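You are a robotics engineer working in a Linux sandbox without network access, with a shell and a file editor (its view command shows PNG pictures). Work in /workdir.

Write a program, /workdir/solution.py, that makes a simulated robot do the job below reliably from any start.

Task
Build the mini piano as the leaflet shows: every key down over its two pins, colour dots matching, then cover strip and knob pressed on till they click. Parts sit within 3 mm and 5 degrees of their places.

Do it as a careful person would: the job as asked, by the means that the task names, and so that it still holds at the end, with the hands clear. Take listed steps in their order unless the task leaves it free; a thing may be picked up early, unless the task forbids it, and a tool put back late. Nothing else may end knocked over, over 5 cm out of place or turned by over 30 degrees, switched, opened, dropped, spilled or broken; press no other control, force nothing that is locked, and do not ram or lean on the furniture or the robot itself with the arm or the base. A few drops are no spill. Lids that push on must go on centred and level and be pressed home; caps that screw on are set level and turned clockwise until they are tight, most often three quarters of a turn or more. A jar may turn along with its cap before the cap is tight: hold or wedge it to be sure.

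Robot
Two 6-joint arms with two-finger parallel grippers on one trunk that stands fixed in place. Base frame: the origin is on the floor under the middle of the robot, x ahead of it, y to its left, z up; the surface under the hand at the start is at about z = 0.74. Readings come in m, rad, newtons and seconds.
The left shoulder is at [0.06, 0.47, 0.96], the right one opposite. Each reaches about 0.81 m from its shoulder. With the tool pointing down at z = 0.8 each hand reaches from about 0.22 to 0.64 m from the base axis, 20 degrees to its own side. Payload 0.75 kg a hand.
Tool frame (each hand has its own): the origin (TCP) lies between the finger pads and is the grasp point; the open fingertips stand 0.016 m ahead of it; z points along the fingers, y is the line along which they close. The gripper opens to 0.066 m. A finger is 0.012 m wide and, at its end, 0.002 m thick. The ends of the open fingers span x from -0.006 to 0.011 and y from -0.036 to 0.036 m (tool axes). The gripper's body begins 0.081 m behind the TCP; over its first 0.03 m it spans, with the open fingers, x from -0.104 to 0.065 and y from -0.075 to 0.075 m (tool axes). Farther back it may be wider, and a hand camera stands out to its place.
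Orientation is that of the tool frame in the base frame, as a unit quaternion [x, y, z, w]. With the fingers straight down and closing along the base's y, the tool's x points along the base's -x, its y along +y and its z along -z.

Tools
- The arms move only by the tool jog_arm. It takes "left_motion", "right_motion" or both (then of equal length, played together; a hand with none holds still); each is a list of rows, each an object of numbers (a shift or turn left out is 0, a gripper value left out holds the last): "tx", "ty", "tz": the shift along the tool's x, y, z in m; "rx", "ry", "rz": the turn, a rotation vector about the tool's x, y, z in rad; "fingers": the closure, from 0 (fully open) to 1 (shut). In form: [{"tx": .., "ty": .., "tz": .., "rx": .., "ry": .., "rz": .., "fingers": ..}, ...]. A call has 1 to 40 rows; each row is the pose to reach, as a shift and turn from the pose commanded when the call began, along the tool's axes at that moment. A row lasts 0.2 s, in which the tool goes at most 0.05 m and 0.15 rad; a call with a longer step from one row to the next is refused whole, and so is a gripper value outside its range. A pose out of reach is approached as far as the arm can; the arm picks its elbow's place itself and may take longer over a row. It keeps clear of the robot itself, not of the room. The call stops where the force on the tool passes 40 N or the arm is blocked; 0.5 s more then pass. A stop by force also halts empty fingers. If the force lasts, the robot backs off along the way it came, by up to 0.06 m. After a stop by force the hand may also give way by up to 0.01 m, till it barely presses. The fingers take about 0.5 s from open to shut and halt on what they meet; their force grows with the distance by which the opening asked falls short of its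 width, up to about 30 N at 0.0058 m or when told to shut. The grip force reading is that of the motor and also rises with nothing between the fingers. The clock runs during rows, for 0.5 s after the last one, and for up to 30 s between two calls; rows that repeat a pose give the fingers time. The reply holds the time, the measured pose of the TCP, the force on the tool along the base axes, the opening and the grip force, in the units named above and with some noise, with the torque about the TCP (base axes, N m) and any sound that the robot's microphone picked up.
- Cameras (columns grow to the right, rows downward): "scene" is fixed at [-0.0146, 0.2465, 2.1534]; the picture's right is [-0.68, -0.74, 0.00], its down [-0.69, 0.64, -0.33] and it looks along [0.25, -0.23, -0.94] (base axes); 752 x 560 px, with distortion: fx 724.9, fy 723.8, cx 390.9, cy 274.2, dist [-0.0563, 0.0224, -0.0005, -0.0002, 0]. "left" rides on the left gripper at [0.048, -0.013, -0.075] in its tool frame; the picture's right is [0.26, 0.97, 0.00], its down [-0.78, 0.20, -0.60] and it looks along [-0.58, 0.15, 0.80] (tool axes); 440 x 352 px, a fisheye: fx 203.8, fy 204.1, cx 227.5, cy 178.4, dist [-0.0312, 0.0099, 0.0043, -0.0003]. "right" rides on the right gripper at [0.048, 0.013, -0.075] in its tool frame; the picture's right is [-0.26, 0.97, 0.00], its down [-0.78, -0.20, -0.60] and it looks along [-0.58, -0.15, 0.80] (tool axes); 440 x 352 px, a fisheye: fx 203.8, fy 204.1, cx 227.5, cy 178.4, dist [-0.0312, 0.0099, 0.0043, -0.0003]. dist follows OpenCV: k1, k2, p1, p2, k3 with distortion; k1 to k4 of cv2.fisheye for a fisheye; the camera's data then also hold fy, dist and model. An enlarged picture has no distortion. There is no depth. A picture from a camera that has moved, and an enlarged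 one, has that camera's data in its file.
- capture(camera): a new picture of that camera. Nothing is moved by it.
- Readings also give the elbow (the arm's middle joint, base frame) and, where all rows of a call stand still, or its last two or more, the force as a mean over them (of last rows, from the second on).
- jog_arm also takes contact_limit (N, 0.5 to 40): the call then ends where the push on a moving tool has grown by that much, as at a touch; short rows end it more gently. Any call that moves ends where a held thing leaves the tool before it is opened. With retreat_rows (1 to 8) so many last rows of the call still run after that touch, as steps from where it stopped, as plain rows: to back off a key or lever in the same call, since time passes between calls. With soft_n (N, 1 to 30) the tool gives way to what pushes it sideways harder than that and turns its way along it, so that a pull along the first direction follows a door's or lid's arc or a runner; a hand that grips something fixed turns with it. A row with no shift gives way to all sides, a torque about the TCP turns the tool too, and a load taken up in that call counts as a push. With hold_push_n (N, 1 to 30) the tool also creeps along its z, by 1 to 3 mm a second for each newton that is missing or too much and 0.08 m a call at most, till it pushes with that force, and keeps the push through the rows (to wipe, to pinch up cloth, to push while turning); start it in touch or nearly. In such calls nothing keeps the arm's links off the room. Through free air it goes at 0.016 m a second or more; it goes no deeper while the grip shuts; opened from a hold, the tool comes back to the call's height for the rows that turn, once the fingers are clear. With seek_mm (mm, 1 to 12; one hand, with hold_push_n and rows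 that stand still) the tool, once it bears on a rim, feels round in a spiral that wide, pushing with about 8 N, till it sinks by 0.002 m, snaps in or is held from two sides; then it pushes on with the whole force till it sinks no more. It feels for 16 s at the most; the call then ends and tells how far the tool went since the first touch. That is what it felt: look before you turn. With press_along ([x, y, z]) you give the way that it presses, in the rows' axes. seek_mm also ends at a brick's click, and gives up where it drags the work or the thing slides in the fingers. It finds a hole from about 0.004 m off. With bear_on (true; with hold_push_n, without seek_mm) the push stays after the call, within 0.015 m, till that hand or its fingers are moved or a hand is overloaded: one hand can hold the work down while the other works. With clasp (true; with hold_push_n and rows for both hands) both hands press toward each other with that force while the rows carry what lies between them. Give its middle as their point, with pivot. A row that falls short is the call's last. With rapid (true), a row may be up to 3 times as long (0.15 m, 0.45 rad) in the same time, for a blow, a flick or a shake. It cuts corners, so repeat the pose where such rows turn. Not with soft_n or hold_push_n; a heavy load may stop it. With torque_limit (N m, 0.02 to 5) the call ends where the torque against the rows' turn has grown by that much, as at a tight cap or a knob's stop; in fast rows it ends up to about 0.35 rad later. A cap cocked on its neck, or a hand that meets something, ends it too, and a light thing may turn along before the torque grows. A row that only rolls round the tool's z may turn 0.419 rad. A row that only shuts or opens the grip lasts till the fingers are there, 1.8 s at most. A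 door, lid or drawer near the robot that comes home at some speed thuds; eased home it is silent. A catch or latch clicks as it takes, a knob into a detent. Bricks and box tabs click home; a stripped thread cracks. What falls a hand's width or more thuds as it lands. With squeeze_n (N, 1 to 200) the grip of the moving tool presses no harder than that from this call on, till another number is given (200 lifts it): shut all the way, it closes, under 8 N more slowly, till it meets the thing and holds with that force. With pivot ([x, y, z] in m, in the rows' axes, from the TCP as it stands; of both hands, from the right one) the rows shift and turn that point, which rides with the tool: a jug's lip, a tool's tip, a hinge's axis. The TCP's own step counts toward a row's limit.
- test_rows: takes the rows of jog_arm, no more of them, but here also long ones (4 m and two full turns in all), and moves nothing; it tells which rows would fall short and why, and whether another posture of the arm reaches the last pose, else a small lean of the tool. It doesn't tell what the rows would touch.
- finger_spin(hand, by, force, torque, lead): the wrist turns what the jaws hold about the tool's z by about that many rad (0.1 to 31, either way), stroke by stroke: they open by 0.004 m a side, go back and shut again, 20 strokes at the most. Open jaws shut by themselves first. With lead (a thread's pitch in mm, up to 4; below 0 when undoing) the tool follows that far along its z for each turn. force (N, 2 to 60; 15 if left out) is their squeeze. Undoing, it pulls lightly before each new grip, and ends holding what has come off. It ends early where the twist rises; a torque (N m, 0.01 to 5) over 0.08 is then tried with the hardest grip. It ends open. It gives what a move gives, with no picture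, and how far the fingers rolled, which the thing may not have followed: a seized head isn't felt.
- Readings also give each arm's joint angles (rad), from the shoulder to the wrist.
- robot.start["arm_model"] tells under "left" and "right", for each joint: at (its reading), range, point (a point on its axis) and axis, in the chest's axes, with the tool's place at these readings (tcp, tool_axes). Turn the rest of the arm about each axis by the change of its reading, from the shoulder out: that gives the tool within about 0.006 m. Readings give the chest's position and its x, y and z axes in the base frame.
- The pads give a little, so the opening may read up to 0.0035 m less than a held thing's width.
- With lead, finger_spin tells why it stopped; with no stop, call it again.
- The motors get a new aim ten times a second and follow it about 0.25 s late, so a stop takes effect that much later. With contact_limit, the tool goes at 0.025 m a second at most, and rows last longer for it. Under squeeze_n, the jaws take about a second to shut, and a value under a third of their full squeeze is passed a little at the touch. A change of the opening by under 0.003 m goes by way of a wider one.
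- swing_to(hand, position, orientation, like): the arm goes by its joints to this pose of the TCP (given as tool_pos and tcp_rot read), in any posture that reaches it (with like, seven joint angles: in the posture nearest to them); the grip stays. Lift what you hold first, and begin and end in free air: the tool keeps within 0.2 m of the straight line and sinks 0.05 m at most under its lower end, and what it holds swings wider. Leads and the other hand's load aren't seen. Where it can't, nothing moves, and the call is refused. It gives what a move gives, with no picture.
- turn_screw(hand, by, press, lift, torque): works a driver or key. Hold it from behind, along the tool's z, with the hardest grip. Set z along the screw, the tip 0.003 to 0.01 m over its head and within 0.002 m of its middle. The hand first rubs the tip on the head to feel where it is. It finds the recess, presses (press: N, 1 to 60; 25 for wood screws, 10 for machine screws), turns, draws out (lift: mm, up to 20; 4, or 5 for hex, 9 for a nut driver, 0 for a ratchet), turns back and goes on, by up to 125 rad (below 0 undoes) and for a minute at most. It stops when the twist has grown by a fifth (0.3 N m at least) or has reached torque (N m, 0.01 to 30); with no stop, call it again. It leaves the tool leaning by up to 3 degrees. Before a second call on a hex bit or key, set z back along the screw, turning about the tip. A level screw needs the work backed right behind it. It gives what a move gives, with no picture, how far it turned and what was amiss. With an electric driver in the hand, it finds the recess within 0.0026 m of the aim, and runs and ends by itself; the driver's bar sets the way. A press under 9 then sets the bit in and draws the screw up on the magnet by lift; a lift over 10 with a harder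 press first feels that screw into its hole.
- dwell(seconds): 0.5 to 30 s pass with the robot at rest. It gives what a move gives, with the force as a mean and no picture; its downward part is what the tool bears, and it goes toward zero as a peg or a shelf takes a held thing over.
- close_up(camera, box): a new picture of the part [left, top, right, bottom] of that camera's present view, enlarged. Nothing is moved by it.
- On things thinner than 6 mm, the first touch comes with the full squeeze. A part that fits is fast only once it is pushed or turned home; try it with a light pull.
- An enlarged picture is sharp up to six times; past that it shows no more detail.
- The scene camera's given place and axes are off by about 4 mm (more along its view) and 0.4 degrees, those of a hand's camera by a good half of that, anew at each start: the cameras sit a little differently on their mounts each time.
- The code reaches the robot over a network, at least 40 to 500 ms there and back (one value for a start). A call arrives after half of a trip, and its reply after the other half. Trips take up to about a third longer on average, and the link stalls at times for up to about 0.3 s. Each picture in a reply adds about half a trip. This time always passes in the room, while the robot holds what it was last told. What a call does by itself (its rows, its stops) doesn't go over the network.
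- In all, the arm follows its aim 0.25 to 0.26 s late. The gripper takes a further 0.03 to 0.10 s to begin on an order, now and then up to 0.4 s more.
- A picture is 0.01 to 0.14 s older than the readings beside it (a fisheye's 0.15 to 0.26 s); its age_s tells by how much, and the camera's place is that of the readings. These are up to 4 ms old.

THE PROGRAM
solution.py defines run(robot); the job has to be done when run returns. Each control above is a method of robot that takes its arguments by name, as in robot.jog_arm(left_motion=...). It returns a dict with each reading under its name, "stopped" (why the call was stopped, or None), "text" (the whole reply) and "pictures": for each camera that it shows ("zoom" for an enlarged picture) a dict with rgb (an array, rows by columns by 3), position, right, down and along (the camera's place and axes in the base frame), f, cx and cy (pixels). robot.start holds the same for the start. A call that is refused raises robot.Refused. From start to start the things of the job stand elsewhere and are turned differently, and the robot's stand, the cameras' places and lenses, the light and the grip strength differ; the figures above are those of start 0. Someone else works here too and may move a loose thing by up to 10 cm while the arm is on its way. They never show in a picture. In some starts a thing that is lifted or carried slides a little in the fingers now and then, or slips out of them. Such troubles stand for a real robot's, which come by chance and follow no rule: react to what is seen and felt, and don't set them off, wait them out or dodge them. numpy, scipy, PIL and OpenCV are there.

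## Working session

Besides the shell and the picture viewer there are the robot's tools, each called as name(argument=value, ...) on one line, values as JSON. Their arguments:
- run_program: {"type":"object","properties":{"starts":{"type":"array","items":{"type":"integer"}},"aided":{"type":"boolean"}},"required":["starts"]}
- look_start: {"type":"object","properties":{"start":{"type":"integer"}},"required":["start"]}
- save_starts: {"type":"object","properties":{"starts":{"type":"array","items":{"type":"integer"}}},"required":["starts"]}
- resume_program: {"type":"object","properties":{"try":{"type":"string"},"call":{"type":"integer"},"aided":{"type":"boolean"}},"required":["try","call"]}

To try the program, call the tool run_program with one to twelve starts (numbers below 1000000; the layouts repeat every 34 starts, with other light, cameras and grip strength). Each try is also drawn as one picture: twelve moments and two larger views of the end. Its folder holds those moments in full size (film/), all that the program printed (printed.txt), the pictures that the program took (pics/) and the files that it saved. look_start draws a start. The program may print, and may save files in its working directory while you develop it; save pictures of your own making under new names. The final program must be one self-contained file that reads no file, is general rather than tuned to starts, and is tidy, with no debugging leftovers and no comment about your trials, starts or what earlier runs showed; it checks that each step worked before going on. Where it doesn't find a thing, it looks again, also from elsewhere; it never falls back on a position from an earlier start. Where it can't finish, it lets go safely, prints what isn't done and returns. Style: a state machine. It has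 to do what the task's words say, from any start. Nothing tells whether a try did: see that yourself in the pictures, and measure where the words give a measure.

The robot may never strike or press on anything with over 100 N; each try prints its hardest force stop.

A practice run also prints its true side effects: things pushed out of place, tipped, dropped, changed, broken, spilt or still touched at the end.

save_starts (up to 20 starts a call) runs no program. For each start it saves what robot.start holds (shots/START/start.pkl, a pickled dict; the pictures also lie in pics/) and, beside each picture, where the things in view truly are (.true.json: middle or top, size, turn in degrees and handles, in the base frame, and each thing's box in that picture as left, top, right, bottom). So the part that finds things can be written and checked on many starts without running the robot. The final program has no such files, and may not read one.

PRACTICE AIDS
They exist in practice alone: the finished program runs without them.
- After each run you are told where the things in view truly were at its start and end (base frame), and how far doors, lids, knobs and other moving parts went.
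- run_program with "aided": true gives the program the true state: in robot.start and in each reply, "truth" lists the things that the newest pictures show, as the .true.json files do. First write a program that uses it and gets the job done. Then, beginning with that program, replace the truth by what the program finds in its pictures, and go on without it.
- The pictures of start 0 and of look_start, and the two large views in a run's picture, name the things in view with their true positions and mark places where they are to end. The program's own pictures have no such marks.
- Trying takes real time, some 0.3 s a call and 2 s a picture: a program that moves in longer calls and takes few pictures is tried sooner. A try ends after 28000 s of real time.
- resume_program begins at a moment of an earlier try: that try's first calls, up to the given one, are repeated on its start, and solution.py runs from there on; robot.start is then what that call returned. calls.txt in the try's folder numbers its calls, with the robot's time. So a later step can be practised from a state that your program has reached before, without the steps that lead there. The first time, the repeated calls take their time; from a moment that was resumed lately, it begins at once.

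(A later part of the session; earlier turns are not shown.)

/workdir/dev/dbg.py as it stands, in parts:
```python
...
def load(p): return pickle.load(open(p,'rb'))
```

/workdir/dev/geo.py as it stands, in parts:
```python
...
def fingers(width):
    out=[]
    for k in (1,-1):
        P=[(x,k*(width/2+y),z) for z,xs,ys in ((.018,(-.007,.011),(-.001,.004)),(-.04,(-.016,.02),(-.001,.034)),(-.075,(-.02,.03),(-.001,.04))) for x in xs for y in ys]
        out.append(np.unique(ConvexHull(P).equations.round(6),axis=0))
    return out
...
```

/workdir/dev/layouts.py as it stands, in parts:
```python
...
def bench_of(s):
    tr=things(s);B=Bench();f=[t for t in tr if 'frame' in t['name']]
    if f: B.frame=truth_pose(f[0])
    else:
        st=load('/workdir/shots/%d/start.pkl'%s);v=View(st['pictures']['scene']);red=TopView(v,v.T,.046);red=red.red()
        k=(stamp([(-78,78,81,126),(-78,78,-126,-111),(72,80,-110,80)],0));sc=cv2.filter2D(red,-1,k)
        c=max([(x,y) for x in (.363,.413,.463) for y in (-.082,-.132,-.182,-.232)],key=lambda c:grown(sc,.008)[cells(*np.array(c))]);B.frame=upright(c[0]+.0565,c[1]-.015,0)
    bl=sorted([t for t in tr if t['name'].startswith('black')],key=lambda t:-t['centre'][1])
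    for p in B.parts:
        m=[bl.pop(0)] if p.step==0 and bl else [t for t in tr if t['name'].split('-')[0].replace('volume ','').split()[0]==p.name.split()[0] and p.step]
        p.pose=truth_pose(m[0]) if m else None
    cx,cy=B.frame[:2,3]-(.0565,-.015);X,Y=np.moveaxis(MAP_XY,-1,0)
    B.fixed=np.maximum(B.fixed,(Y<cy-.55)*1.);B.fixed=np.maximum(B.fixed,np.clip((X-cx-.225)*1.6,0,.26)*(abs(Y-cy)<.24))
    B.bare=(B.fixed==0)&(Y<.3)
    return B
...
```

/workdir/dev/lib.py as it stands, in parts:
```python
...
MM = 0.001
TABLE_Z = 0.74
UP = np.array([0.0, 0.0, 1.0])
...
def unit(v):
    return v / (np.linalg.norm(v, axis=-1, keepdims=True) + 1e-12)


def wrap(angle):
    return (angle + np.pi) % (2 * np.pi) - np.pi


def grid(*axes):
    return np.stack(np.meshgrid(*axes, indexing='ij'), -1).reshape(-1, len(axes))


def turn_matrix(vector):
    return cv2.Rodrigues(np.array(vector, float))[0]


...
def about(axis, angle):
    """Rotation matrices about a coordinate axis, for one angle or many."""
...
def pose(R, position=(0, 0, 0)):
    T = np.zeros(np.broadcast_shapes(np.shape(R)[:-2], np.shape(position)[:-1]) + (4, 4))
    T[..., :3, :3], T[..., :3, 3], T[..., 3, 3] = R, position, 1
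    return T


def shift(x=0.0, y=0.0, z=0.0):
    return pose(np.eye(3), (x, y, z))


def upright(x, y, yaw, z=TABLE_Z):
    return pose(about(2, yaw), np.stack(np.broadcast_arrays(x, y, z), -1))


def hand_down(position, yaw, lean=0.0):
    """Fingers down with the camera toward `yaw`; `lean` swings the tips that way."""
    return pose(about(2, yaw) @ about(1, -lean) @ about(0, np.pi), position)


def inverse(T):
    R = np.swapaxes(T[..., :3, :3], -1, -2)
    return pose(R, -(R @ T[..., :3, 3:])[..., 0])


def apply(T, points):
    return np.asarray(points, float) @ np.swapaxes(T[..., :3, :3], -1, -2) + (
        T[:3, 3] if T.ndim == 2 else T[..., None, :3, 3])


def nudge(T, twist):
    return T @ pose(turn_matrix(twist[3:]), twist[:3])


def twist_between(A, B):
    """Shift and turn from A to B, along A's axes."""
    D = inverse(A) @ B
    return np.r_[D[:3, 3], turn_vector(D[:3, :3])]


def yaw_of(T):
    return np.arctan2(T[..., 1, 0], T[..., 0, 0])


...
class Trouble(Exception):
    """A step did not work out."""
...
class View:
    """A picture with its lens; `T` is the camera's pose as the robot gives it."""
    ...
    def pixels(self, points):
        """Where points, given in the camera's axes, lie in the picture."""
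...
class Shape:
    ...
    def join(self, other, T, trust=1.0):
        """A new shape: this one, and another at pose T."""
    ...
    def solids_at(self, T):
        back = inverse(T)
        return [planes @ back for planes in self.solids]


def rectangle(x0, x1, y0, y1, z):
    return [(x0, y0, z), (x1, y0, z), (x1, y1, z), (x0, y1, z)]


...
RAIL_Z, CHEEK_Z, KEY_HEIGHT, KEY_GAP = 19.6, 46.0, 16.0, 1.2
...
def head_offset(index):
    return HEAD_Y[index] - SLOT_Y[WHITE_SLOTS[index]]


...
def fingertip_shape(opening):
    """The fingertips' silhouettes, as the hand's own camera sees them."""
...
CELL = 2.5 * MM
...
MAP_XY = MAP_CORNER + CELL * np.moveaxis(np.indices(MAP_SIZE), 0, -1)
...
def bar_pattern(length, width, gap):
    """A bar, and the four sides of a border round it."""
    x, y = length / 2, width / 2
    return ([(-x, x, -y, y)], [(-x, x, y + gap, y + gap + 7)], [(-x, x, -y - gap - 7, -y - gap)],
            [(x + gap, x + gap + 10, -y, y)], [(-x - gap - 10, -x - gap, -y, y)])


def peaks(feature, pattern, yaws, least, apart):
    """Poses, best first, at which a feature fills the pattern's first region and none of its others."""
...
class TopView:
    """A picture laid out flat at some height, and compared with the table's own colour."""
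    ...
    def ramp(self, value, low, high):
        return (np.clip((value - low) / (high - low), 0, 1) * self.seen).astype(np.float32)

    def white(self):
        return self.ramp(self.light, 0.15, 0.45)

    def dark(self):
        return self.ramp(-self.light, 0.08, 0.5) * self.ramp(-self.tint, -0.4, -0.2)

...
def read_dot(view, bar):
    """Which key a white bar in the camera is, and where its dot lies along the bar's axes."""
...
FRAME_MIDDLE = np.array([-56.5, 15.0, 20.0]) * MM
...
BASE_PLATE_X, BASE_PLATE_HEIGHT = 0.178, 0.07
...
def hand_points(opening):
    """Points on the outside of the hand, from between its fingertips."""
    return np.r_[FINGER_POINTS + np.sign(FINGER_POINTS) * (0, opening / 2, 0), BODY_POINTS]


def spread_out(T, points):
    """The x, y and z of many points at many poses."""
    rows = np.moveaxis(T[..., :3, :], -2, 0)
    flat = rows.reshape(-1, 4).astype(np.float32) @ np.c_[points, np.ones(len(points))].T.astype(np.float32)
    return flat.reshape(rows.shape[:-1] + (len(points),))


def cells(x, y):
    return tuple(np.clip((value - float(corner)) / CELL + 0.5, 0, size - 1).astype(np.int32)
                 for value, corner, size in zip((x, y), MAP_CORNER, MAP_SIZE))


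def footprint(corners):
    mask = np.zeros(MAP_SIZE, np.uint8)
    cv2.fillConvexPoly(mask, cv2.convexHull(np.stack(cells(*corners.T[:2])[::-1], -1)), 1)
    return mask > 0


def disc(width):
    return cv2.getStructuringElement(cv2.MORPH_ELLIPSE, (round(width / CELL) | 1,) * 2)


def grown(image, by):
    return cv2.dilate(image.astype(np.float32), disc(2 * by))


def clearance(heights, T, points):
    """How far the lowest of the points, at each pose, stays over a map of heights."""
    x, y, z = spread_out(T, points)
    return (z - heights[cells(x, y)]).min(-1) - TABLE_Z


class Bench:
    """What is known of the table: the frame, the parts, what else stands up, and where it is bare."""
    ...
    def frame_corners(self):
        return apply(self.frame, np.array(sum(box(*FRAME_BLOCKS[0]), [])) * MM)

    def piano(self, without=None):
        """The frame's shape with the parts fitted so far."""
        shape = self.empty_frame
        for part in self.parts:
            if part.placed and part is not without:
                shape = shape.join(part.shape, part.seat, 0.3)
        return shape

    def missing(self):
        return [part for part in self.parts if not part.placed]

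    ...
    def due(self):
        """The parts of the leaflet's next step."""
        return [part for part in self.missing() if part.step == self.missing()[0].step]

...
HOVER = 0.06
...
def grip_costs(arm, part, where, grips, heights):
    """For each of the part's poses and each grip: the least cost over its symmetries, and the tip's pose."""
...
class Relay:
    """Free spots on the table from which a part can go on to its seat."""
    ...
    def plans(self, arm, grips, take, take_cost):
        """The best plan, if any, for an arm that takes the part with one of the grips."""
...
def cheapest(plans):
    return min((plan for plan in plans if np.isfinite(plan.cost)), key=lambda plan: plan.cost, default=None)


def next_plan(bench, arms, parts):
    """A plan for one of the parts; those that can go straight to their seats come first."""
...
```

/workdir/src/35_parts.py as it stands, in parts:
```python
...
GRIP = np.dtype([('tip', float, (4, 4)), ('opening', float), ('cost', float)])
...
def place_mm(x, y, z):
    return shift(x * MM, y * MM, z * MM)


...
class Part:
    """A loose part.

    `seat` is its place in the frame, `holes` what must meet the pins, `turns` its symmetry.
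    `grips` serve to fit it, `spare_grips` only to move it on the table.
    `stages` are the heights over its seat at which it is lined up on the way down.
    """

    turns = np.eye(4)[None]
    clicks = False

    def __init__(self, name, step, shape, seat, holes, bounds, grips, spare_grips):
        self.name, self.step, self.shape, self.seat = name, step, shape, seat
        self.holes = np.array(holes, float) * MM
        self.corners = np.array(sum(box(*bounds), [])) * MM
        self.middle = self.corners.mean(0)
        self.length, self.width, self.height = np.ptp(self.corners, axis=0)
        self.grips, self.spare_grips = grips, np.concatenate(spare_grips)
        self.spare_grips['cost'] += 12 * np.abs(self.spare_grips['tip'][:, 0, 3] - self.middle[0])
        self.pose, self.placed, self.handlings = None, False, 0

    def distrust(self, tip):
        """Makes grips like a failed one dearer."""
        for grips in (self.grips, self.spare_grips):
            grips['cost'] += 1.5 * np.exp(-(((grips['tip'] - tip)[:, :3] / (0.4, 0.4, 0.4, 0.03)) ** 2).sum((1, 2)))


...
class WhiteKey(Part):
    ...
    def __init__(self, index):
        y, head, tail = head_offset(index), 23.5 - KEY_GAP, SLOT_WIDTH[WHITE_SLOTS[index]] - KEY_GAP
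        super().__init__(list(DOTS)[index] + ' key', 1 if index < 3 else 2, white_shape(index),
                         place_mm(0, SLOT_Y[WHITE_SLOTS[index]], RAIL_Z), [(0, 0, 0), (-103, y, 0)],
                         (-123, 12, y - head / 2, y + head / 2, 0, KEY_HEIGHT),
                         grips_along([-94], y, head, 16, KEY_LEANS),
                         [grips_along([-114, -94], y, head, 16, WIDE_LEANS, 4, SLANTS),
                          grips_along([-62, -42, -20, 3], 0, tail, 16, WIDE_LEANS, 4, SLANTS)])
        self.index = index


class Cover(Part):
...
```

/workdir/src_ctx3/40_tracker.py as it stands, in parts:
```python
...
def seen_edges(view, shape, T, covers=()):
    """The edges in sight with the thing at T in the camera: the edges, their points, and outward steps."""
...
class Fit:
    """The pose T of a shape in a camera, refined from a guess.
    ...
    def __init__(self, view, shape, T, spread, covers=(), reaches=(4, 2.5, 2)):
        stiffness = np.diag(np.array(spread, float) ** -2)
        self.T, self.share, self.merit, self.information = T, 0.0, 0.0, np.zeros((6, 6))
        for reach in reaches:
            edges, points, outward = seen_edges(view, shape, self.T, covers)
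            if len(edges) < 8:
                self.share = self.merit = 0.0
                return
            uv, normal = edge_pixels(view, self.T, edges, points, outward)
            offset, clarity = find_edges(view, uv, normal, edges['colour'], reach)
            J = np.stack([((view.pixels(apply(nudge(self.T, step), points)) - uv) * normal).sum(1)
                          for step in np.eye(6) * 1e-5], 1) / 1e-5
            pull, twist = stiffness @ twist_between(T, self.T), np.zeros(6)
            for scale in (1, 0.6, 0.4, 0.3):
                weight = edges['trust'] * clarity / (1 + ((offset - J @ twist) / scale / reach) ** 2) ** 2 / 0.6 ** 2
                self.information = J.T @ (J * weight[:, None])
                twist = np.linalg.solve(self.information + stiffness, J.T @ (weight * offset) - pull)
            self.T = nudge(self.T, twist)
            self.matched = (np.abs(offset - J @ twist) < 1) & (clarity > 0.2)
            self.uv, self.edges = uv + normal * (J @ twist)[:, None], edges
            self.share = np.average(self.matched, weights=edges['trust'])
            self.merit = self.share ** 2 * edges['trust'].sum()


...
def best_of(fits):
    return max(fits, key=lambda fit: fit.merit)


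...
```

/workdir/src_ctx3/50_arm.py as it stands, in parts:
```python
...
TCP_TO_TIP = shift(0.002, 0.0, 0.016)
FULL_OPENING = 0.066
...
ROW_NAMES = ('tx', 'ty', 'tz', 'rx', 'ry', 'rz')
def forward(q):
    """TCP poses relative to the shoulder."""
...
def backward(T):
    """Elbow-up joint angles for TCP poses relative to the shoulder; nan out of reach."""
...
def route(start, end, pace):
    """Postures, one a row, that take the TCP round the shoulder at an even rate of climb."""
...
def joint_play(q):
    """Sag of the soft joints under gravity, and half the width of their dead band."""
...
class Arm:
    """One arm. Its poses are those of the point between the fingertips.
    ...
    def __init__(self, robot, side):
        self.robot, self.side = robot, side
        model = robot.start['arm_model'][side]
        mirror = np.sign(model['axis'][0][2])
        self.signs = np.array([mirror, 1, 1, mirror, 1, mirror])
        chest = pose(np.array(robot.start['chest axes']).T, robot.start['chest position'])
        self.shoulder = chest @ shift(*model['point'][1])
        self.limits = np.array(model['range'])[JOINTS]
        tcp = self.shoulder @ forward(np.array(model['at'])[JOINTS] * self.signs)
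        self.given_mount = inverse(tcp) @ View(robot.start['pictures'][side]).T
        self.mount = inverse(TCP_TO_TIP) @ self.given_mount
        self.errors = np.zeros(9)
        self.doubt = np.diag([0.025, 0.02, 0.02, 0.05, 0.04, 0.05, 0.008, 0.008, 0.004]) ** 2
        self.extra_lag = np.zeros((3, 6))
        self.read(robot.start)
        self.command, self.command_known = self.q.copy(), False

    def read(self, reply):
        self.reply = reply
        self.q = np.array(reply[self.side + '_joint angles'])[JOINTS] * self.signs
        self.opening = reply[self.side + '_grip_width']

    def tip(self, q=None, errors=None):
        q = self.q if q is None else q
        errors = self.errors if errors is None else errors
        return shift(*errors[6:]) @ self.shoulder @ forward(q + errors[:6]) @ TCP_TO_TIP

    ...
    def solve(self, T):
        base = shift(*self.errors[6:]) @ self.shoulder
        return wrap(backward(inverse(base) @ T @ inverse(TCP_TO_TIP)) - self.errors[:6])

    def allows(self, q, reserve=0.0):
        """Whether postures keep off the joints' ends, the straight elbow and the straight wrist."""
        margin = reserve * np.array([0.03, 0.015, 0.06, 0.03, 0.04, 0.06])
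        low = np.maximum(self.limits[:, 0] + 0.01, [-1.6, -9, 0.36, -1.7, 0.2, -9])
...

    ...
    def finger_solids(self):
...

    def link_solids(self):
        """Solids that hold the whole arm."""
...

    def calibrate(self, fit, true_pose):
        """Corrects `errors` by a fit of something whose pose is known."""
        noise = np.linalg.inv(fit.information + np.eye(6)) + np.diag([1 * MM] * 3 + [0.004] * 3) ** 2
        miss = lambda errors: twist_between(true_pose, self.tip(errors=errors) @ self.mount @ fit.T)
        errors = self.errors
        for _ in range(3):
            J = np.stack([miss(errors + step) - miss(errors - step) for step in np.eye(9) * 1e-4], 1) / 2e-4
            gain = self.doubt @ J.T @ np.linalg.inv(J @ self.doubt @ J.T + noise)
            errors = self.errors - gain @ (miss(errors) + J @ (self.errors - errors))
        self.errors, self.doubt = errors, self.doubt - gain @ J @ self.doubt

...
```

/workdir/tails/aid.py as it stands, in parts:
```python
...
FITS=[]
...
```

```bash
cd /workdir && cat > src/65_survey.py <<'E'
# ---------------------------------------------------------------- taking stock of the table

HALF_TURNS = np.arange(24) * np.pi / 24
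FRAME_PATTERN = ([(-78, 78, 81, 126), (-78, 78, -126, -111), (72, 80, -110, 80)], [(-55, 30, -95, 65)],
                 [(-78, 78, 140, 150), (-78, 78, -150, -140), (94, 104, -120, 120)])
ON_TABLE = (0.005, 0.005, 0.001, 0.004, 0.004, 0.05)
NEAR_TABLE = (0.005, 0.005, 0.004, 0.012, 0.012, 0.05)
SAME, FLIP = np.eye(4), pose(about(2, np.pi))


def level(T):
    return upright(*T[:2, 3], yaw_of(T))


def large_patches(mask, area):
    count, labels, stats, _ = cv2.connectedComponentsWithStats(mask.astype(np.uint8))
    return [labels == i for i in range(1, count) if stats[i, cv2.CC_STAT_AREA] * CELL ** 2 > area]


class Survey:
    """Finds things in one picture. `enlarge`, if given, makes a closer picture of a box of it."""

    def __init__(self, bench, view, camera, covers, enlarge=None):
        self.bench, self.view, self.camera, self.covers, self.enlarge = bench, view, camera, covers, enlarge
        self.top = TopView(view, camera, 15 * MM, covers)

    def closer(self, point):
        """The best picture to be had of a point, and that camera's pose."""
        if self.enlarge is None:
            return self.view, self.camera
        local = apply(inverse(self.camera), point)
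        half = np.array([0.26, 0.195]) * self.view.f[0] / np.linalg.norm(local)
        middle = np.clip(self.view.pixels(local), half, self.view.size - 1 - half)
        view = self.enlarge(np.r_[middle - half, middle + half].round().astype(int).tolist())
        return view, view.T

    def measure(self, view, camera, shape, poses, span=12 * MM):
        """The share and the pose of the best fit near any of the poses."""
        covers = [planes @ inverse(self.camera) @ camera for planes in self.covers]
        spread = ON_TABLE if self.enlarge else NEAR_TABLE
        fit = best_of(search(view, shape, inverse(camera) @ T, (span, span, 0, 0, 0, 0.1), spread, covers)
                      for T in poses)
        in_sight = len(seen_edges(view, shape, fit.T)[0])
        return fit.share * min(1, 1.8 * fit.count / (in_sight + 1)), level(camera @ fit.T)

    def find_frame(self):
        red = TopView(self.view, self.camera, 40 * MM, self.covers).red()
        for spot in islice(peaks(red, FRAME_PATTERN, np.arange(48) * np.pi / 24, 0.25, (100, 100)), 3):
            share, T = self.measure(*self.closer(spot[:3, 3]), self.bench.piano(),
                                    [spot @ shift(*-FRAME_MIDDLE[:2])], 0.015)
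            if share > 0.5:
                self.bench.frame = T
                return True
        return False

    def table(self):
        """The bare table round the frame."""
        wide = cv2.morphologyEx((self.top.bare & (self.bench.fixed == 0)).astype(np.uint8), cv2.MORPH_OPEN, disc(0.015))
        patches = [patch for patch in large_patches(wide, 0.002) if MAP_XY[patch, 0].max() > self.bench.frame[0, 3] - 0.12]
        return np.any(patches + [footprint(self.bench.frame_corners())], 0)

    def map_surroundings(self):
        """Enters the walls to the right and behind, and the leaflets that lean back on the table."""
        top, bench = self.top, self.bench
        table = MAP_XY[self.table()]
        walls = (MAP_XY[..., 1] < table[:, 1].min()) | (MAP_XY[..., 0] > table[:, 0].max())
        bench.fixed = np.maximum(bench.fixed, 1.0 * (walls & top.seen))
        paper = ((top.light > 0.25) & (top.tint < 0.3) & top.seen & ~walls).astype(np.float32)
        for patch in large_patches(cv2.blur(paper, (24, 24)) > 0.42, 0.015):
            sheet = footprint(MAP_XY[patch])
            if not (sheet & footprint(bench.frame_corners())).any():
                behind = np.cumsum(sheet, 0) > 0
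                bench.fixed = np.maximum(bench.fixed, np.minimum(0.26, 1.6 * CELL * np.cumsum(behind, 0)))

    def candidates(self, feature, pattern, yaws, least, apart, most):
        """Likely spots that lie in the open, and not where a part is already known to be."""
        bench = self.bench
        shut = (bench.fixed > BASE_PLATE_HEIGHT) | footprint(bench.frame_corners())
        for part in bench.missing():
            if part.pose is not None:
                shut |= grown(footprint(apply(part.pose, part.corners)), 6 * MM) > 0
        border = grid(np.linspace(-1, 1, 9), (-1, 1), [0]) * (pattern[0][0][1], pattern[1][0][3], 0) * MM
        spots = islice(peaks(feature * ~shut, pattern, yaws, least, apart), 4 * most + 4)
        return islice((spot for spot in spots if self.top.bare[cells(*spread_out(spot, border)[:2])].mean() > 0.35
                       and all(np.hypot(*(point - spot[:3, 3])[:2]) > 0.02 for point in bench.false_spots)), 2 * most + 2)

    def find_white_keys(self, wanted):
        top, found = self.top, []
        feature = np.maximum(top.white() * top.ramp(-top.tint, -0.4, -0.25),
                             top.ramp(top.tint, 0.2, 0.4) * (1 - top.red()))
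        for spot in self.candidates(feature, bar_pattern(126, 11, 14), HALF_TURNS, 0.4, (100, 16), len(wanted)):
            view, camera = self.closer(spot[:3, 3])
            index, dot = read_dot(view, inverse(camera) @ spot)
            for key in [key for key in wanted if key.index == index]:
                T = spot @ shift(*dot[:2]) @ (FLIP if dot[0] > 0 else SAME) @ place_mm(109, -head_offset(index), 0)
                found.append((*self.measure(view, camera, key.shape, [T], 6 * MM), key))
            if sum(share > 0.85 for share, _, _ in found) >= len(wanted):
                break
        for share, T, key in sorted(found, key=lambda item: item[0]):
            if share > 0.55:
                key.pose = T

    def find_alike(self, wanted, feature, pattern, yaws, least, apart, poses, least_share):
        """Gives the best places found to parts of one kind, from left to right."""
        part, found = wanted[0], []
        for spot in self.candidates(feature, pattern, yaws, least, apart, len(wanted)):
            found.append(self.measure(*self.closer(spot[:3, 3]), part.shape,
                                      [spot @ turn @ shift(*-part.middle[:2]) for turn in poses]))
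            if sum(share > 0.8 for share, _ in found) >= len(wanted):
                break
        best = []
        for share, T in sorted(found, key=lambda item: -item[0]):
            if share > least_share and all(np.linalg.norm(apply(T - other, part.middle)) > 0.01 for other in best):
                best.append(T)
        for part, T in zip(wanted, sorted(best[:len(wanted)], key=lambda T: -T[1, 3])):
            part.pose = T

    def find_parts(self):
        top, bench = self.top, self.bench
        bench.seen |= top.seen
        bench.bare[top.seen] = self.table()[top.seen]
        unfound = lambda kind: [part for part in bench.unfound() if isinstance(part, kind)]
        if unfound(WhiteKey):
            self.find_white_keys(unfound(WhiteKey))
        if unfound(Cover):
            self.find_alike(unfound(Cover), top.red(), bar_pattern(216, 30, 14), HALF_TURNS, 0.3, (150, 40), [SAME], 0.5)
        if unfound(Knob):
            self.find_alike(unfound(Knob), top.white(), bar_pattern(9, 9, 8), [0], 0.3, (20, 20), [SAME], 0.62)
        if unfound(BlackKey):
            self.find_alike(unfound(BlackKey), top.dark(), bar_pattern(88, 12, 14), HALF_TURNS, 0.12, (75, 20),
                            [SAME, FLIP], 0.6)
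E
python3 - <<'E'
p='/workdir/src/40_tracker.py';s=open(p).read()
s=s.replace("self.T, self.share, self.merit, self.information = T, 0.0, 0.0, np.zeros((6, 6))","self.T, self.share, self.merit, self.count, self.information = T, 0.0, 0.0, 0, np.zeros((6, 6))")
s=s.replace("self.uv, self.edges = uv + normal * (J @ twist)[:, None], edges","self.uv, self.count = uv + normal * (J @ twist)[:, None], len(edges)")
open(p,'w').write(s)
p='/workdir/src/50_arm.py';s=open(p).read()
a=s.index('    def calibrate(self, fit');
s=s[:a]+'''    def find_fingertips(self, view):
        """Corrects the camera's place on the hand."""
        fit = Fit(view, fingertip_shape(self.opening), inverse(self.mount), [0.004] * 3 + [0.002] * 3,
                  reaches=(9, 6, 4, 2.5, 2))
        if fit.share > 0.5:
            self.mount = inverse(fit.T)
        return fit.share > 0.5

    def calibrate(self, fit, true_pose, slack=(0.001, 0.001, 0.001, 0.004, 0.004, 0.004)):
        """Corrects `errors` by a fit of something whose pose is known to within `slack`."""
        noise = np.linalg.inv(fit.information + np.eye(6)) + np.diag(slack) ** 2
        miss = lambda errors: twist_between(true_pose, self.tip(errors=errors) @ self.mount @ fit.T)
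        errors = self.errors
        for _ in range(3):
            J = np.stack([miss(errors + step) - miss(errors - step) for step in np.eye(9) * 1e-4], 1) / 2e-4
            gain = self.doubt @ J.T @ np.linalg.inv(J @ self.doubt @ J.T + noise)
            errors = self.errors - gain @ (miss(errors) + J @ (self.errors - errors))
        self.errors, self.doubt = errors, self.doubt - gain @ J @ self.doubt

    def send(self, commands, opening=None, **options):
        """Plays joint commands, one a row."""
        for first in range(0, len(commands), 40):
            some, origin = commands[first:first + 40], forward(self.command)
            rows = [dict(zip(ROW_NAMES, twist_between(origin, T).tolist())) for T in forward(some)]
            if opening is not None:
                rows[0]['fingers'] = float(np.clip(1 - opening / FULL_OPENING, 0, 1))
            self.read(self.robot.jog_arm(**{self.side + '_motion': rows}, **options))
            self.command = np.array(some[-1])
            self.clicked |= 'snap' in self.reply['text']
            if self.reply['stopped'] or 'short by' in self.reply['text']:
                self.command, self.command_known = self.q.copy(), False
                raise Trouble('the %s arm was stopped: %s' % (self.side, self.reply['stopped'] or 'out of reach'))

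    def set_fingers(self, opening, **options):
        self.send([self.command], opening, **options)

    def settle_command(self):
        """An absolute order, in free air, after which the commanded pose is known."""
        q = self.q - joint_play(self.q)[0]
        T = self.shoulder @ forward(q)
        self.read(self.robot.swing_to(hand=self.side, position=T[:3, 3].tolist(),
                                      orientation=Rotation.from_matrix(T[:3, :3]).as_quat().tolist(),
                                      like=np.insert(q * self.signs, 2, 0).tolist()))
        self.command, self.command_known = q, not self.reply['stopped']

    def move_joints(self, goal, pace=0.04, exact=True, free=True, opening=None):
        """Moves with each joint's command led by its sag and dead band, and ends inside the band.

        In `free` air, what it misses the goal by is learnt for the next moves.
        """
        if free and not self.command_known:
            self.settle_command()
        path = route(self.q, goal, pace)
        ways = np.sign(np.gradient(path, axis=0)).astype(int) * (np.ptp(path, axis=0) > 0.8e-3)
        joints, commands = np.arange(6), []
        for q, way in zip(path, ways):
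            sag, band = joint_play(q)
            commands.append(q - sag + way * band - self.extra_lag[way, joints])
        if exact:
            commands += [commands[-1]] * 2 + [goal - sag - self.extra_lag[0]]
        self.send(commands, opening)
        if exact and free:
            moved = (np.abs(goal - path[0]) > 3e-3) & (way != 0)
            miss = np.clip(self.q - goal, -8e-3, 8e-3) * moved
            self.extra_lag += 0.15 * miss
            self.extra_lag[way, joints] += 0.2 * miss

    def posture(self, T):
        q = self.solve(T)
        if not self.allows(q):
            raise Trouble('a pose is out of the %s arm\\'s reach' % self.side)
        return q

    def move(self, T, **how):
        self.move_joints(self.posture(T), **how)

    def raised(self, q, height):
        """A posture that much higher, drawn in toward the shoulder as far as that takes."""
        T = self.tip(q)
        inward = unit((self.shoulder[:3, 3] - T[:3, 3]) * (1, 1, 0))
        for back in (0, 0.15, 0.4, 1):
            higher = self.solve(shift(*(UP + back * inward) * height) @ T)
            if self.allows(higher) and np.abs(higher - q).max() < 1:
                return higher
        return q - (0, height / 0.45, 0, 0, 0, 0)
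'''
s=s.replace("        self.command, self.command_known = self.q.copy(), False\n\n    def read","        self.command, self.command_known = self.q.copy(), False\n        self.calibrated = self.clicked = False\n\n    def read")
s=s.replace("""        self.given_mount = inverse(tcp) @ View(robot.start['pictures'][side]).T
        self.mount = inverse(TCP_TO_TIP) @ self.given_mount
""","""        self.mount = inverse(tcp @ TCP_TO_TIP) @ View(robot.start['pictures'][side]).T
""")
open(p,'w').write(s)
p='/workdir/src/35_parts.py';s=open(p).read()
s=s.replace('''    `stages` are the heights over its seat at which it is lined up on the way down.
''','''    `stages` are the heights over its seat at which it is lined up on the way down,
    and `guard` is the height under which its neighbours leave no room for the fingertips.
''').replace("    clicks = False\n","    clicks = False\n    guard = 0.0\n").replace("        self.index = index\n","        self.index = index\n        self.guard = (CHEEK_Z - RAIL_Z if index in (0, 7) else KEY_HEIGHT) * MM\n")
open(p,'w').write(s)
E
cat > src/70_moves.py <<'E'
# ---------------------------------------------------------------- getting about

LOOK_RAY = np.array([-np.sin(0.26), 0, np.cos(0.26)])
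TRAVEL_ROOM = 0.025


def travel(bench, arm, T, load=None, held=None, **how):
    """Takes the hand to T over whatever is on the table, with a part `load` at pose `held` in it."""
    start, goal, points = arm.q, arm.posture(T), hand_points(FULL_OPENING)
    if load is not None:
        points = np.r_[points, apply(held, load.corners), apply(held, (load.corners + load.middle * (1, 0, 0)) / 2)]
    heights = bench.heights(load, margin=0.012)
    room = lambda q: clearance(heights, arm.tip(q), points).min()
    needed = min(TRAVEL_ROOM, room(start), room(goal)) - 4 * MM
    up, down = arm.raised(start, 0.05), arm.raised(goal, 0.05)
    middle = (start + goal) / 2
    middle[1:5] = backward(hand_down((0.36, 0, -0.02), np.pi))[1:5]
    best, most = None, -np.inf
    for stops in ([], [up], [down], [up, down], [up, middle, down]):
        postures = [start] + stops + [goal]
        least = min(room(route(a, b, 0.02)) for a, b in zip(postures, postures[1:]))
        if least > most:
            best, most = stops, least
        if least > needed:
            break
    for q in best:
        arm.move_joints(q, exact=False, opening=how.get('opening'))
    arm.move_joints(goal, **how)


def viewpoints(bench, arm, point, nearest):
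    """Poses from which the hand's camera has a point in plain view, and a cost for each."""
    yaw, lean, distance = grid(np.arange(16) * np.pi / 8, [-0.7, -0.5, -0.3, -0.1, 0.1, 0.3, 0.5],
                               nearest + np.array([0, 0.04, 0.09, 0.15])).T
    T = hand_down((0, 0, 0), yaw, lean)
    T[:, :3, 3] = point - (T[:, :3, :3] @ (arm.mount[:3, 3] + distance[:, None] * LOOK_RAY)[..., None])[..., 0]
    q = arm.solve(T)
    able = arm.allows(q, 3) & (clearance(bench.heights(margin=0.035), T, hand_points(FULL_OPENING)) > 0.05)
    able &= T[:, 0, 3] > BASE_PLATE_X + 0.06
    steepness = -(T[:, :3, :3] @ LOOK_RAY)[:, 2]
    return T, np.where(able, 10 * (distance - nearest) + 3 * (1 - steepness), np.inf)
E
cat > src/80_builder.py <<'E'
# ---------------------------------------------------------------- the job

PARKING = {'left': (0.3, 0.48, 1.0), 'right': (0.3, -0.48, 1.0)}
ASIDE = (0.3, -0.2, 1.03)
SQUEEZE = 20
EMPTY_OPENING = 5 * MM
IN_HAND = (0.002, 0.001, 0.002, 0.02, 0.03, 0.02)
PART_SLACK = (0.003, 0.003, 0.002, 0.01, 0.01, 0.03)
MOST_HANDLINGS, MOST_TROUBLES, MOST_SURVEYS = 9, 30, 3


class Builder:
    """The state machine. Each state returns the next one; Trouble leads to `recover`."""

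    def __init__(self, robot):
        self.robot, self.bench = robot, Bench()
        self.arms = [Arm(robot, 'right'), Arm(robot, 'left')]
        self.out = self.arms[::-1]
        self.arm = self.plan = self.part = None
        self.held = self.part_here = self.frame_here = None
        self.mapped = False
        self.troubles = self.vain_surveys = 0

    def run(self):
        state = self.survey
        while state is not None:
            try:
                state = state()
            except (Trouble, self.robot.Refused) as trouble:
                print('Trouble in %s: %s' % (state.__name__, trouble))
                self.troubles += 1
                if state == self.finish:
                    break
                state = self.recover if self.troubles < MOST_TROUBLES else self.finish
        undone = [part.name for part in self.bench.missing()]
        print('Not fitted: %s.' % ', '.join(undone) if undone else 'The piano is built.')

    # ---- helpers

    def park(self, but=None):
        for arm in [arm for arm in self.out if arm is not but]:
            travel(self.bench, arm, hand_down(PARKING[arm.side], np.pi), exact=False, opening=FULL_OPENING)
            self.out.remove(arm)

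    def go(self, arm, T, **how):
        """Takes one hand out over the table, with the other parked."""
        self.park(but=arm)
        self.arm, self.out = arm, [arm]
        if self.held is None:
            travel(self.bench, arm, T, opening=FULL_OPENING, **how)
        else:
            travel(self.bench, arm, T, self.part, self.held, **how)

    def scene_survey(self):
        view = View(self.robot.capture(camera='scene')['pictures']['scene'])
        enlarge = lambda box: View(self.robot.close_up(camera='scene', box=box)['pictures']['zoom'])
        covers = [planes @ view.T for arm in self.arms for planes in arm.link_solids()]
        return Survey(self.bench, view, view.T, covers, enlarge)

    def hand_survey(self, arm, view=None):
        return Survey(self.bench, view or arm.look(), arm.camera(), arm.finger_solids())

    def looks(self):
        """Surveys of the table from one place after another."""
        bench, right = self.bench, self.arms[0]
        self.park()
        yield self.scene_survey()
        self.go(right, hand_down(ASIDE, np.pi), exact=False)
        yield self.scene_survey()
        if bench.frame is None:
            yield self.hand_survey(right)
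            return
        points = bench.frame[:3, 3] + grid([-0.15, 0.07], [-0.4, -0.2, 0, 0.2, 0.4], [0])
        points[:, 0] = np.maximum(points[:, 0], BASE_PLATE_X + 0.09)
        seen = cv2.blur(bench.seen.astype(np.float32), (80, 80))[cells(*points.T[:2])]
        for point in points[np.lexsort((points[:, 1], (seen + 0.25).round()))]:
            arm = self.arms[int(point[1] > bench.frame[1, 3] + 0.1)]
            self.calibrate(arm)
            T, cost = viewpoints(bench, arm, point, 0.28)
            if np.isfinite(cost.min()):
                self.go(arm, T[np.argmin(cost + np.abs(wrap(yaw_of(T) - yaw_of(arm.tip()))) / 4)])
                yield self.hand_survey(arm)

    def calibrate(self, arm):
        """Finds the arm's errors from four unlike views of the frame."""
        if arm.calibrated:
            return
        bench, good, tips_found = self.bench, 0, False
        T, cost = viewpoints(bench, arm, apply(bench.frame, FRAME_MIDDLE), 0.21)
        postures = np.nan_to_num(arm.solve(T))
        cost += np.abs(postures[:, 5]) / 4
        for _ in range(6):
            best = cost.argmin()
            self.go(arm, T[best])
            view = arm.look()
            tips_found = tips_found or arm.find_fingertips(view)
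            guess = inverse(arm.camera()) @ bench.frame
            fit = search(view, bench.piano(), guess, (0, 0, 0, 0.17, 0.17, 0.14), [0.02] * 3 + [0.1] * 3,
                         arm.finger_solids(), inverse(guess)[:3, 3], (8, 5, 3, 2, 2))
            if fit.share > 0.55:
                arm.calibrate(fit, bench.frame)
                good += 1
            if good == 4:
                break
            cost += 2.5 * np.exp(-(((postures - postures[best])[:, 3:] / (0.6, 0.8, 1.3)) ** 2).sum(1))
        if good < 2:
            bench.frame = None
            raise Trouble('the %s hand does not see the frame' % arm.side)
        arm.calibrated = True

    def sight(self, view, span):
        """Fits the part on the table near where it was last seen."""
        arm, to_camera = self.arm, inverse(self.arm.camera())
        covers = arm.finger_solids() + self.bench.empty_frame.solids_at(to_camera @ self.bench.frame)
        turn = 0 if isinstance(self.part, Knob) else 7 * span
        return search(view, self.part.shape, to_camera @ self.part_here, (span, span, span / 2, 0, 0, turn),
                      NEAR_TABLE, covers)

    def follow_part(self):
        fit = self.sight(self.arm.look(), 3 * MM)
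        if fit.share < 0.4:
            raise Trouble('the %s is not under the hand' % self.part.name)
        self.part_here = self.arm.camera() @ fit.T

    def follow_load(self, view, ranges=(0.004, 0.001, 0.003, 0, 0.06, 0.02)):
        """Measures how the part sits in the fingers."""
        arm, part = self.arm, self.part
        if arm.opening < EMPTY_OPENING:
            raise Trouble('the %s is not in the fingers' % part.name)
        find = lambda ranges: search(view, part.shape, inverse(arm.mount) @ self.held, ranges, IN_HAND,
                                     arm.finger_solids(), inverse(self.held)[:3, 3])
        fit = find(ranges)
        if fit.share < 0.7:
            fit = best_of([fit, find(np.maximum(ranges, (0.02, 0, 0.008, 0, 0.35, 0)))])
        if fit.share < 0.35:
            raise Trouble('the %s is not to be seen in the fingers' % part.name)
        self.held = arm.mount @ fit.T
        return fit

    def follow_frame(self, view, covers, span=0.0, without=None):
        arm = self.arm
        fit = search(view, self.bench.piano(without), inverse(arm.camera()) @ self.frame_here,
                     (span, span, span / 3, 0, 0, 4 * span), [0.002 + span / 4] * 3 + [0.01 + span] * 3,
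                     arm.finger_solids() + covers)
        if fit.share > 0.45:
            self.frame_here = arm.camera() @ fit.T
        return fit

    def hole_errors(self, seat, span=0.0):
        """Where the held part's holes stand from their places, along the frame's axes."""
        view = self.arm.look()
        covers = self.part.shape.solids_at(self.follow_load(view).T)
        if all(self.follow_frame(view, covers, wide).share <= 0.45 for wide in (span, span + 0.012)):
            return None
        return apply(inverse(self.frame_here) @ self.arm.tip() @ self.held - seat, self.part.holes)

    def let_go(self):
        arm = self.arm
        arm.set_fingers(min(FULL_OPENING, arm.opening + 6 * MM))
        self.held = None
        arm.move_joints(arm.raised(arm.q, 0.035), pace=0.008, exact=False, free=False)
        arm.move_joints(arm.raised(arm.q, 0.025), opening=FULL_OPENING)

    # ---- states

    def survey(self):
        """Looks until the frame and all loose parts are found."""
        bench = self.bench
        for look in self.looks():
            if bench.frame is not None or look.find_frame():
                if not self.mapped:
                    look.map_surroundings()
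                    self.mapped = True
                look.find_parts()
                if not bench.unfound():
                    return self.choose
        bench.false_spots.clear()
        self.vain_surveys += 1
        return self.choose

    def choose(self):
        """Picks the next part, the arm and the grip."""
        bench = self.bench
        if not bench.missing():
            return self.finish
        parts = [part for part in bench.due() if part.pose is not None and part.handlings < MOST_HANDLINGS]
        parts.sort(key=lambda part: part is not self.part)
        self.plan = next_plan(bench, self.arms, parts) if bench.frame is not None else None
        if self.plan is None:
            for part in bench.due():
                part.pose = None
            self.vain_surveys += bool(parts)
            return self.survey if self.vain_surveys < MOST_SURVEYS else self.finish
        if not self.plan.arm.calibrated:
            self.calibrate(self.plan.arm)
            return self.choose
        self.part = self.plan.part
        self.part.pose = self.plan.source
        self.part.handlings += 1
        print('%s: %s arm, %s' % (self.part.name, self.plan.arm.side, self.plan.way))
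        return self.approach

    def approach(self):
        """Hovers over the part and makes sure that it is there."""
        arm, part, bench = self.plan.arm, self.part, self.bench
        self.go(arm, shift(z=HOVER) @ part.pose @ self.plan.grip)
        self.part_here, view = part.pose, arm.look()
        fit = self.sight(view, 0.016)
        if fit.share < 0.55:
            spot, part.pose = apply(part.pose, part.middle), None
            self.hand_survey(arm, view).find_parts()
            if part.pose is not None:
                return self.choose
            bench.false_spots.append(spot)
            return self.survey
        off = twist_between(part.pose @ shift(*part.middle), arm.camera() @ fit.T @ shift(*part.middle))
        if np.hypot(*off[:2]) > 0.012 or abs(off[5]) > 0.1:
            part.pose = level(arm.camera() @ fit.T)
            return self.choose
        arm.calibrate(fit, part.pose, PART_SLACK)
        self.part_here = arm.camera() @ fit.T
        return self.drag if self.plan.way == 'drag' else self.grasp

    def grasp(self):
        """Comes down on the part, grips it and lifts it."""
        arm, part, plan = self.arm, self.part, self.plan
        arm.move(shift(z=part.height - plan.grip[2, 3] + 0.012) @ self.part_here @ plan.grip, opening=plan.opening)
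        self.follow_part()
        for _ in range(3):
            arm.move(self.part_here @ plan.grip, pace=0.006, free=False)
            self.follow_part()
            off = (inverse(self.part_here) @ arm.tip() - plan.grip)[:3, 3]
            if np.all(np.abs(off) < (3 * MM, 2.5 * MM, 1.3 * MM)):
                break
        if off[2] > 3.5 * MM:
            raise Trouble('the fingers do not get down round the %s' % part.name)
        held = inverse(arm.tip()) @ self.part_here
        arm.set_fingers(0, squeeze_n=SQUEEZE)
        if arm.opening < EMPTY_OPENING:
            raise Trouble('the fingers missed the %s' % part.name)
        closing = plan.grip[:3, 1] * np.sign(plan.grip[1, 1])
        slant = np.cross((0, 1, 0), closing) / 2
        pivot = shift(*inverse(held)[:3, 3])
        self.held = held @ pivot @ pose(turn_matrix(slant)) @ inverse(pivot)
        outward = BASE_PLATE_X + 0.015 - apply(part.pose, part.corners)[:, 0].min()
        if outward > 0:
            arm.move(shift(z=6 * MM) @ arm.tip(), pace=0.006, exact=False, free=False)
            arm.move(shift(x=outward) @ arm.tip(), pace=0.008, free=False)
        arm.move_joints(arm.raised(arm.q, HOVER), pace=0.012)
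        self.bench.bare |= grown(footprint(apply(part.pose, part.corners)), 0.015) * (self.bench.fixed == 0) > 0
        self.follow_load(arm.look(), np.abs(np.r_[0, 0, 0, slant]) + (0.003, 0.003, 0.003, 0, 0.05, 0.03))
        return self.line_up if plan.way == 'seat' else self.set_down

    def drag(self):
        """Slides the part along the table under the fingertips."""
        arm, part, plan = self.arm, self.part, self.plan
        start = self.part_here @ plan.grip
        arm.move(shift(z=0.012) @ start)
        self.follow_part()
        start, end = self.part_here @ plan.grip, plan.goal @ inverse(part.pose) @ self.part_here @ plan.grip
        arm.move(shift(z=-5 * MM) @ start, pace=0.004, free=False)
        steps = int(np.linalg.norm(end[:3, 3] - start[:3, 3]) / 0.04) + 1
        for step in range(1, steps + 1):
            arm.move(shift(z=-5 * MM) @ nudge(start, twist_between(start, end) * step / steps), pace=0.005, free=False)
        arm.move_joints(arm.raised(arm.q, HOVER), pace=0.012)
        part.pose = plan.goal
        return self.check_spot

    def can_reach(self, goal):
        T = goal @ inverse(self.held)
        return np.all(self.arm.allows(self.arm.solve(np.array([T, shift(z=HOVER) @ T])), 0.3))

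    def set_down(self):
        """Puts the held part on a free spot of the table."""
        arm, part, bench = self.arm, self.part, self.bench
        grips = np.array([(inverse(self.held), arm.opening + 8 * MM, 0)], GRIP)
        goal = self.plan.goal
        if self.plan.way != 'relay' or np.isinf(grip_costs(arm, part, goal, grips, bench.heights(part))[0][0]):
            plan = cheapest(Relay(bench, self.arms, part).plans(arm, grips, arm.tip()[None], 0))
            goal = plan.goal if plan else level(part.pose)
        self.go(arm, shift(z=HOVER) @ goal @ inverse(self.held))
        self.follow_load(arm.look())
        arm.move(shift(z=0.012) @ goal @ inverse(self.held), pace=0.015)
        arm.move(shift(z=-2 * MM) @ goal @ inverse(self.held), pace=0.005, free=False)
        part.pose = level(arm.tip() @ self.held)
        self.let_go()
        return self.check_spot

    def check_spot(self):
        """Notes where a part has come to lie."""
        self.part_here = self.part.pose
        fit = self.sight(self.arm.look(), 0.012)
        self.part.pose = level(self.arm.camera() @ fit.T) if fit.share > 0.55 else None
        return self.survey if self.part.pose is None else self.choose

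    def line_up(self):
        """Brings the held part over its seat, and finds the frame there."""
        arm, part, bench = self.arm, self.part, self.bench
        seats = [turn for turn in part.seat @ part.turns if self.can_reach(bench.frame @ turn)]
        if not seats:
            return self.set_down
        self.seat = min(seats, key=lambda seat: abs(wrap(yaw_of(bench.frame @ seat) - yaw_of(self.plan.goal))))
        self.frame_here = bench.frame
        self.go(arm, shift(z=HOVER) @ bench.frame @ self.seat @ inverse(self.held))
        if self.hole_errors(self.seat, 0.008) is None:
            return self.find_frame_again
        off = twist_between(bench.frame @ shift(*FRAME_MIDDLE), self.frame_here @ shift(*FRAME_MIDDLE))
        if np.hypot(*off[:2]) > 8 * MM or abs(off[5]) > 0.04:
            bench.frame = level(self.frame_here)
        return self.lower

    def find_frame_again(self):
        """Draws the load back and looks for the frame from above."""
        arm = self.arm
        self.troubles += 1
        arm.move_joints(arm.raised(arm.q, 0.04), exact=False)
        for aside in (0.3, 0.3):
            arm.move_joints(arm.q + (aside * np.sign(arm.shoulder[1, 3]), 0, 0, 0, 0, 0), exact=False)
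            if self.scene_survey().find_frame():
                return self.line_up if self.troubles < MOST_TROUBLES else self.set_down
        return self.set_down

    def lower(self):
        """Lowers the part over its pins, lining it up at each stage."""
        arm, part = self.arm, self.part
        for attempt in range(3):
            for stage, height in enumerate(part.stages):
                fingertips = apply(inverse(self.held), rectangle(-0.005, 0.005, -part.width / 2, part.width / 2, 0))
                height = max(height, part.guard + 1 * MM - fingertips[:, 2].min())
                for _ in range(4 if stage == 0 else 2):
                    arm.move(self.frame_here @ shift(z=height) @ self.seat @ inverse(self.held),
                             pace=0.005 if stage else 0.012, free=stage == 0)
                    errors = self.hole_errors(self.seat)
                    if errors is None:
                        raise Trouble('the frame is not to be seen under the %s' % part.name)
                    aside, stuck = np.abs(errors[:, :2]).max(), errors[:, 2].max() - height > 4 * MM
                    if aside < 0.7 * MM or stage and (stuck or stage == len(part.stages) - 1):
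                        break
                if aside > 2.2 * MM or stage and stuck:
                    break
            else:
                return self.press if part.clicks else self.release
        raise Trouble('the %s does not go over its pins' % part.name)

    def press(self):
        """Presses the part on, a little more each time, till it clicks."""
        arm, part = self.arm, self.part
        T = self.frame_here @ self.seat @ inverse(self.held)
        arm.clicked = False
        for depth in (1, 3, 5, 7, 9, 12):
            arm.move(shift(z=-depth * MM) @ T, pace=0.004, free=False)
            if arm.clicked:
                arm.move(T, pace=0.004, free=False)
                return self.release
        raise Trouble('the %s does not click' % part.name)

    def release(self):
        self.let_go()
        return self.check_seat

    def check_seat(self):
        """Sees whether the part is down on its seat."""
        arm, part, bench = self.arm, self.part, self.bench
        view = arm.look()
        frame = self.follow_frame(view, part.shape.solids_at(inverse(arm.camera()) @ self.frame_here @ self.seat), 0.004)
        covers = arm.finger_solids() + bench.piano().solids_at(frame.T)
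        fit = search(view, part.shape, frame.T @ self.seat @ shift(z=0.008), (0.003, 0.003, 0.01, 0, 0.12, 0.03),
                     (0.002, 0.002, 0.004, 0.03, 0.05, 0.02), covers)
        errors = apply(inverse(frame.T) @ fit.T - self.seat, part.holes)
        if fit.share > 0.4 and np.abs(errors).max() < 3 * MM:
            part.placed, self.vain_surveys = True, 0
            return self.choose
        part.pose = bench.frame @ inverse(frame.T) @ fit.T if fit.share > 0.4 else None
        return self.survey if part.pose is None else self.choose

    def recover(self):
        """Rises clear, then puts down what is still held, or takes stock anew."""
        arm = self.arm
        if arm is None or arm not in self.out:
            return self.survey
        if self.held is not None and arm.opening > EMPTY_OPENING:
            arm.move_joints(arm.raised(arm.q, np.clip(TABLE_Z + 0.12 - arm.tip()[2, 3], 0.01, 0.06)), pace=0.01, free=False)
            self.part.distrust(self.plan.grip)
            return self.set_down
        self.let_go()
        if self.part is not None and not self.part.placed:
            self.part.pose = None
        return self.survey

    def finish(self):
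        """Lets go of anything still held, on the table, and takes the hands clear."""
        if self.held is not None:
            goal = level(self.part.pose) @ inverse(self.held)
            self.go(self.arm, shift(z=HOVER) @ goal)
            self.arm.move(goal, pace=0.006, free=False)
            self.let_go()
        self.park()


def run(robot):
    Builder(robot).run()
E
cat > tails/dev.py <<'E'
import pickle,time,traceback,functools
np.set_printoptions(precision=1,suppress=True,linewidth=200)
_T=open('trace.txt','w');LOG=[];FITS=[];_now=[0]
def tr(*a): _T.write('[%d] %.0fs '%(len(LOG)-1,_now[0])+' '.join(map(str,a))+'\n');_T.flush()
_print=print
def print(*a):
    tr('##',*a)
    if not str(a[0]).endswith((', seat',', relay',', drag')): _print(str(a[0])[:150])
class Rec:
    def __init__(s,robot): s.robot=robot;s.start=robot.start;s.Refused=robot.Refused
    def __getattr__(s,n):
        def f(**k):
            r=getattr(s.robot,n)(**k); LOG.append((n,k,r));_now[0]=r.get('t',_now[0])
            x=[l for l in r.get('text','').split('\n') if l.startswith(('heard','stopped')) or 'short by' in l]
            if x and n!='test_rows': tr('!!',x)
            return r
        return f
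_vi=View.__init__
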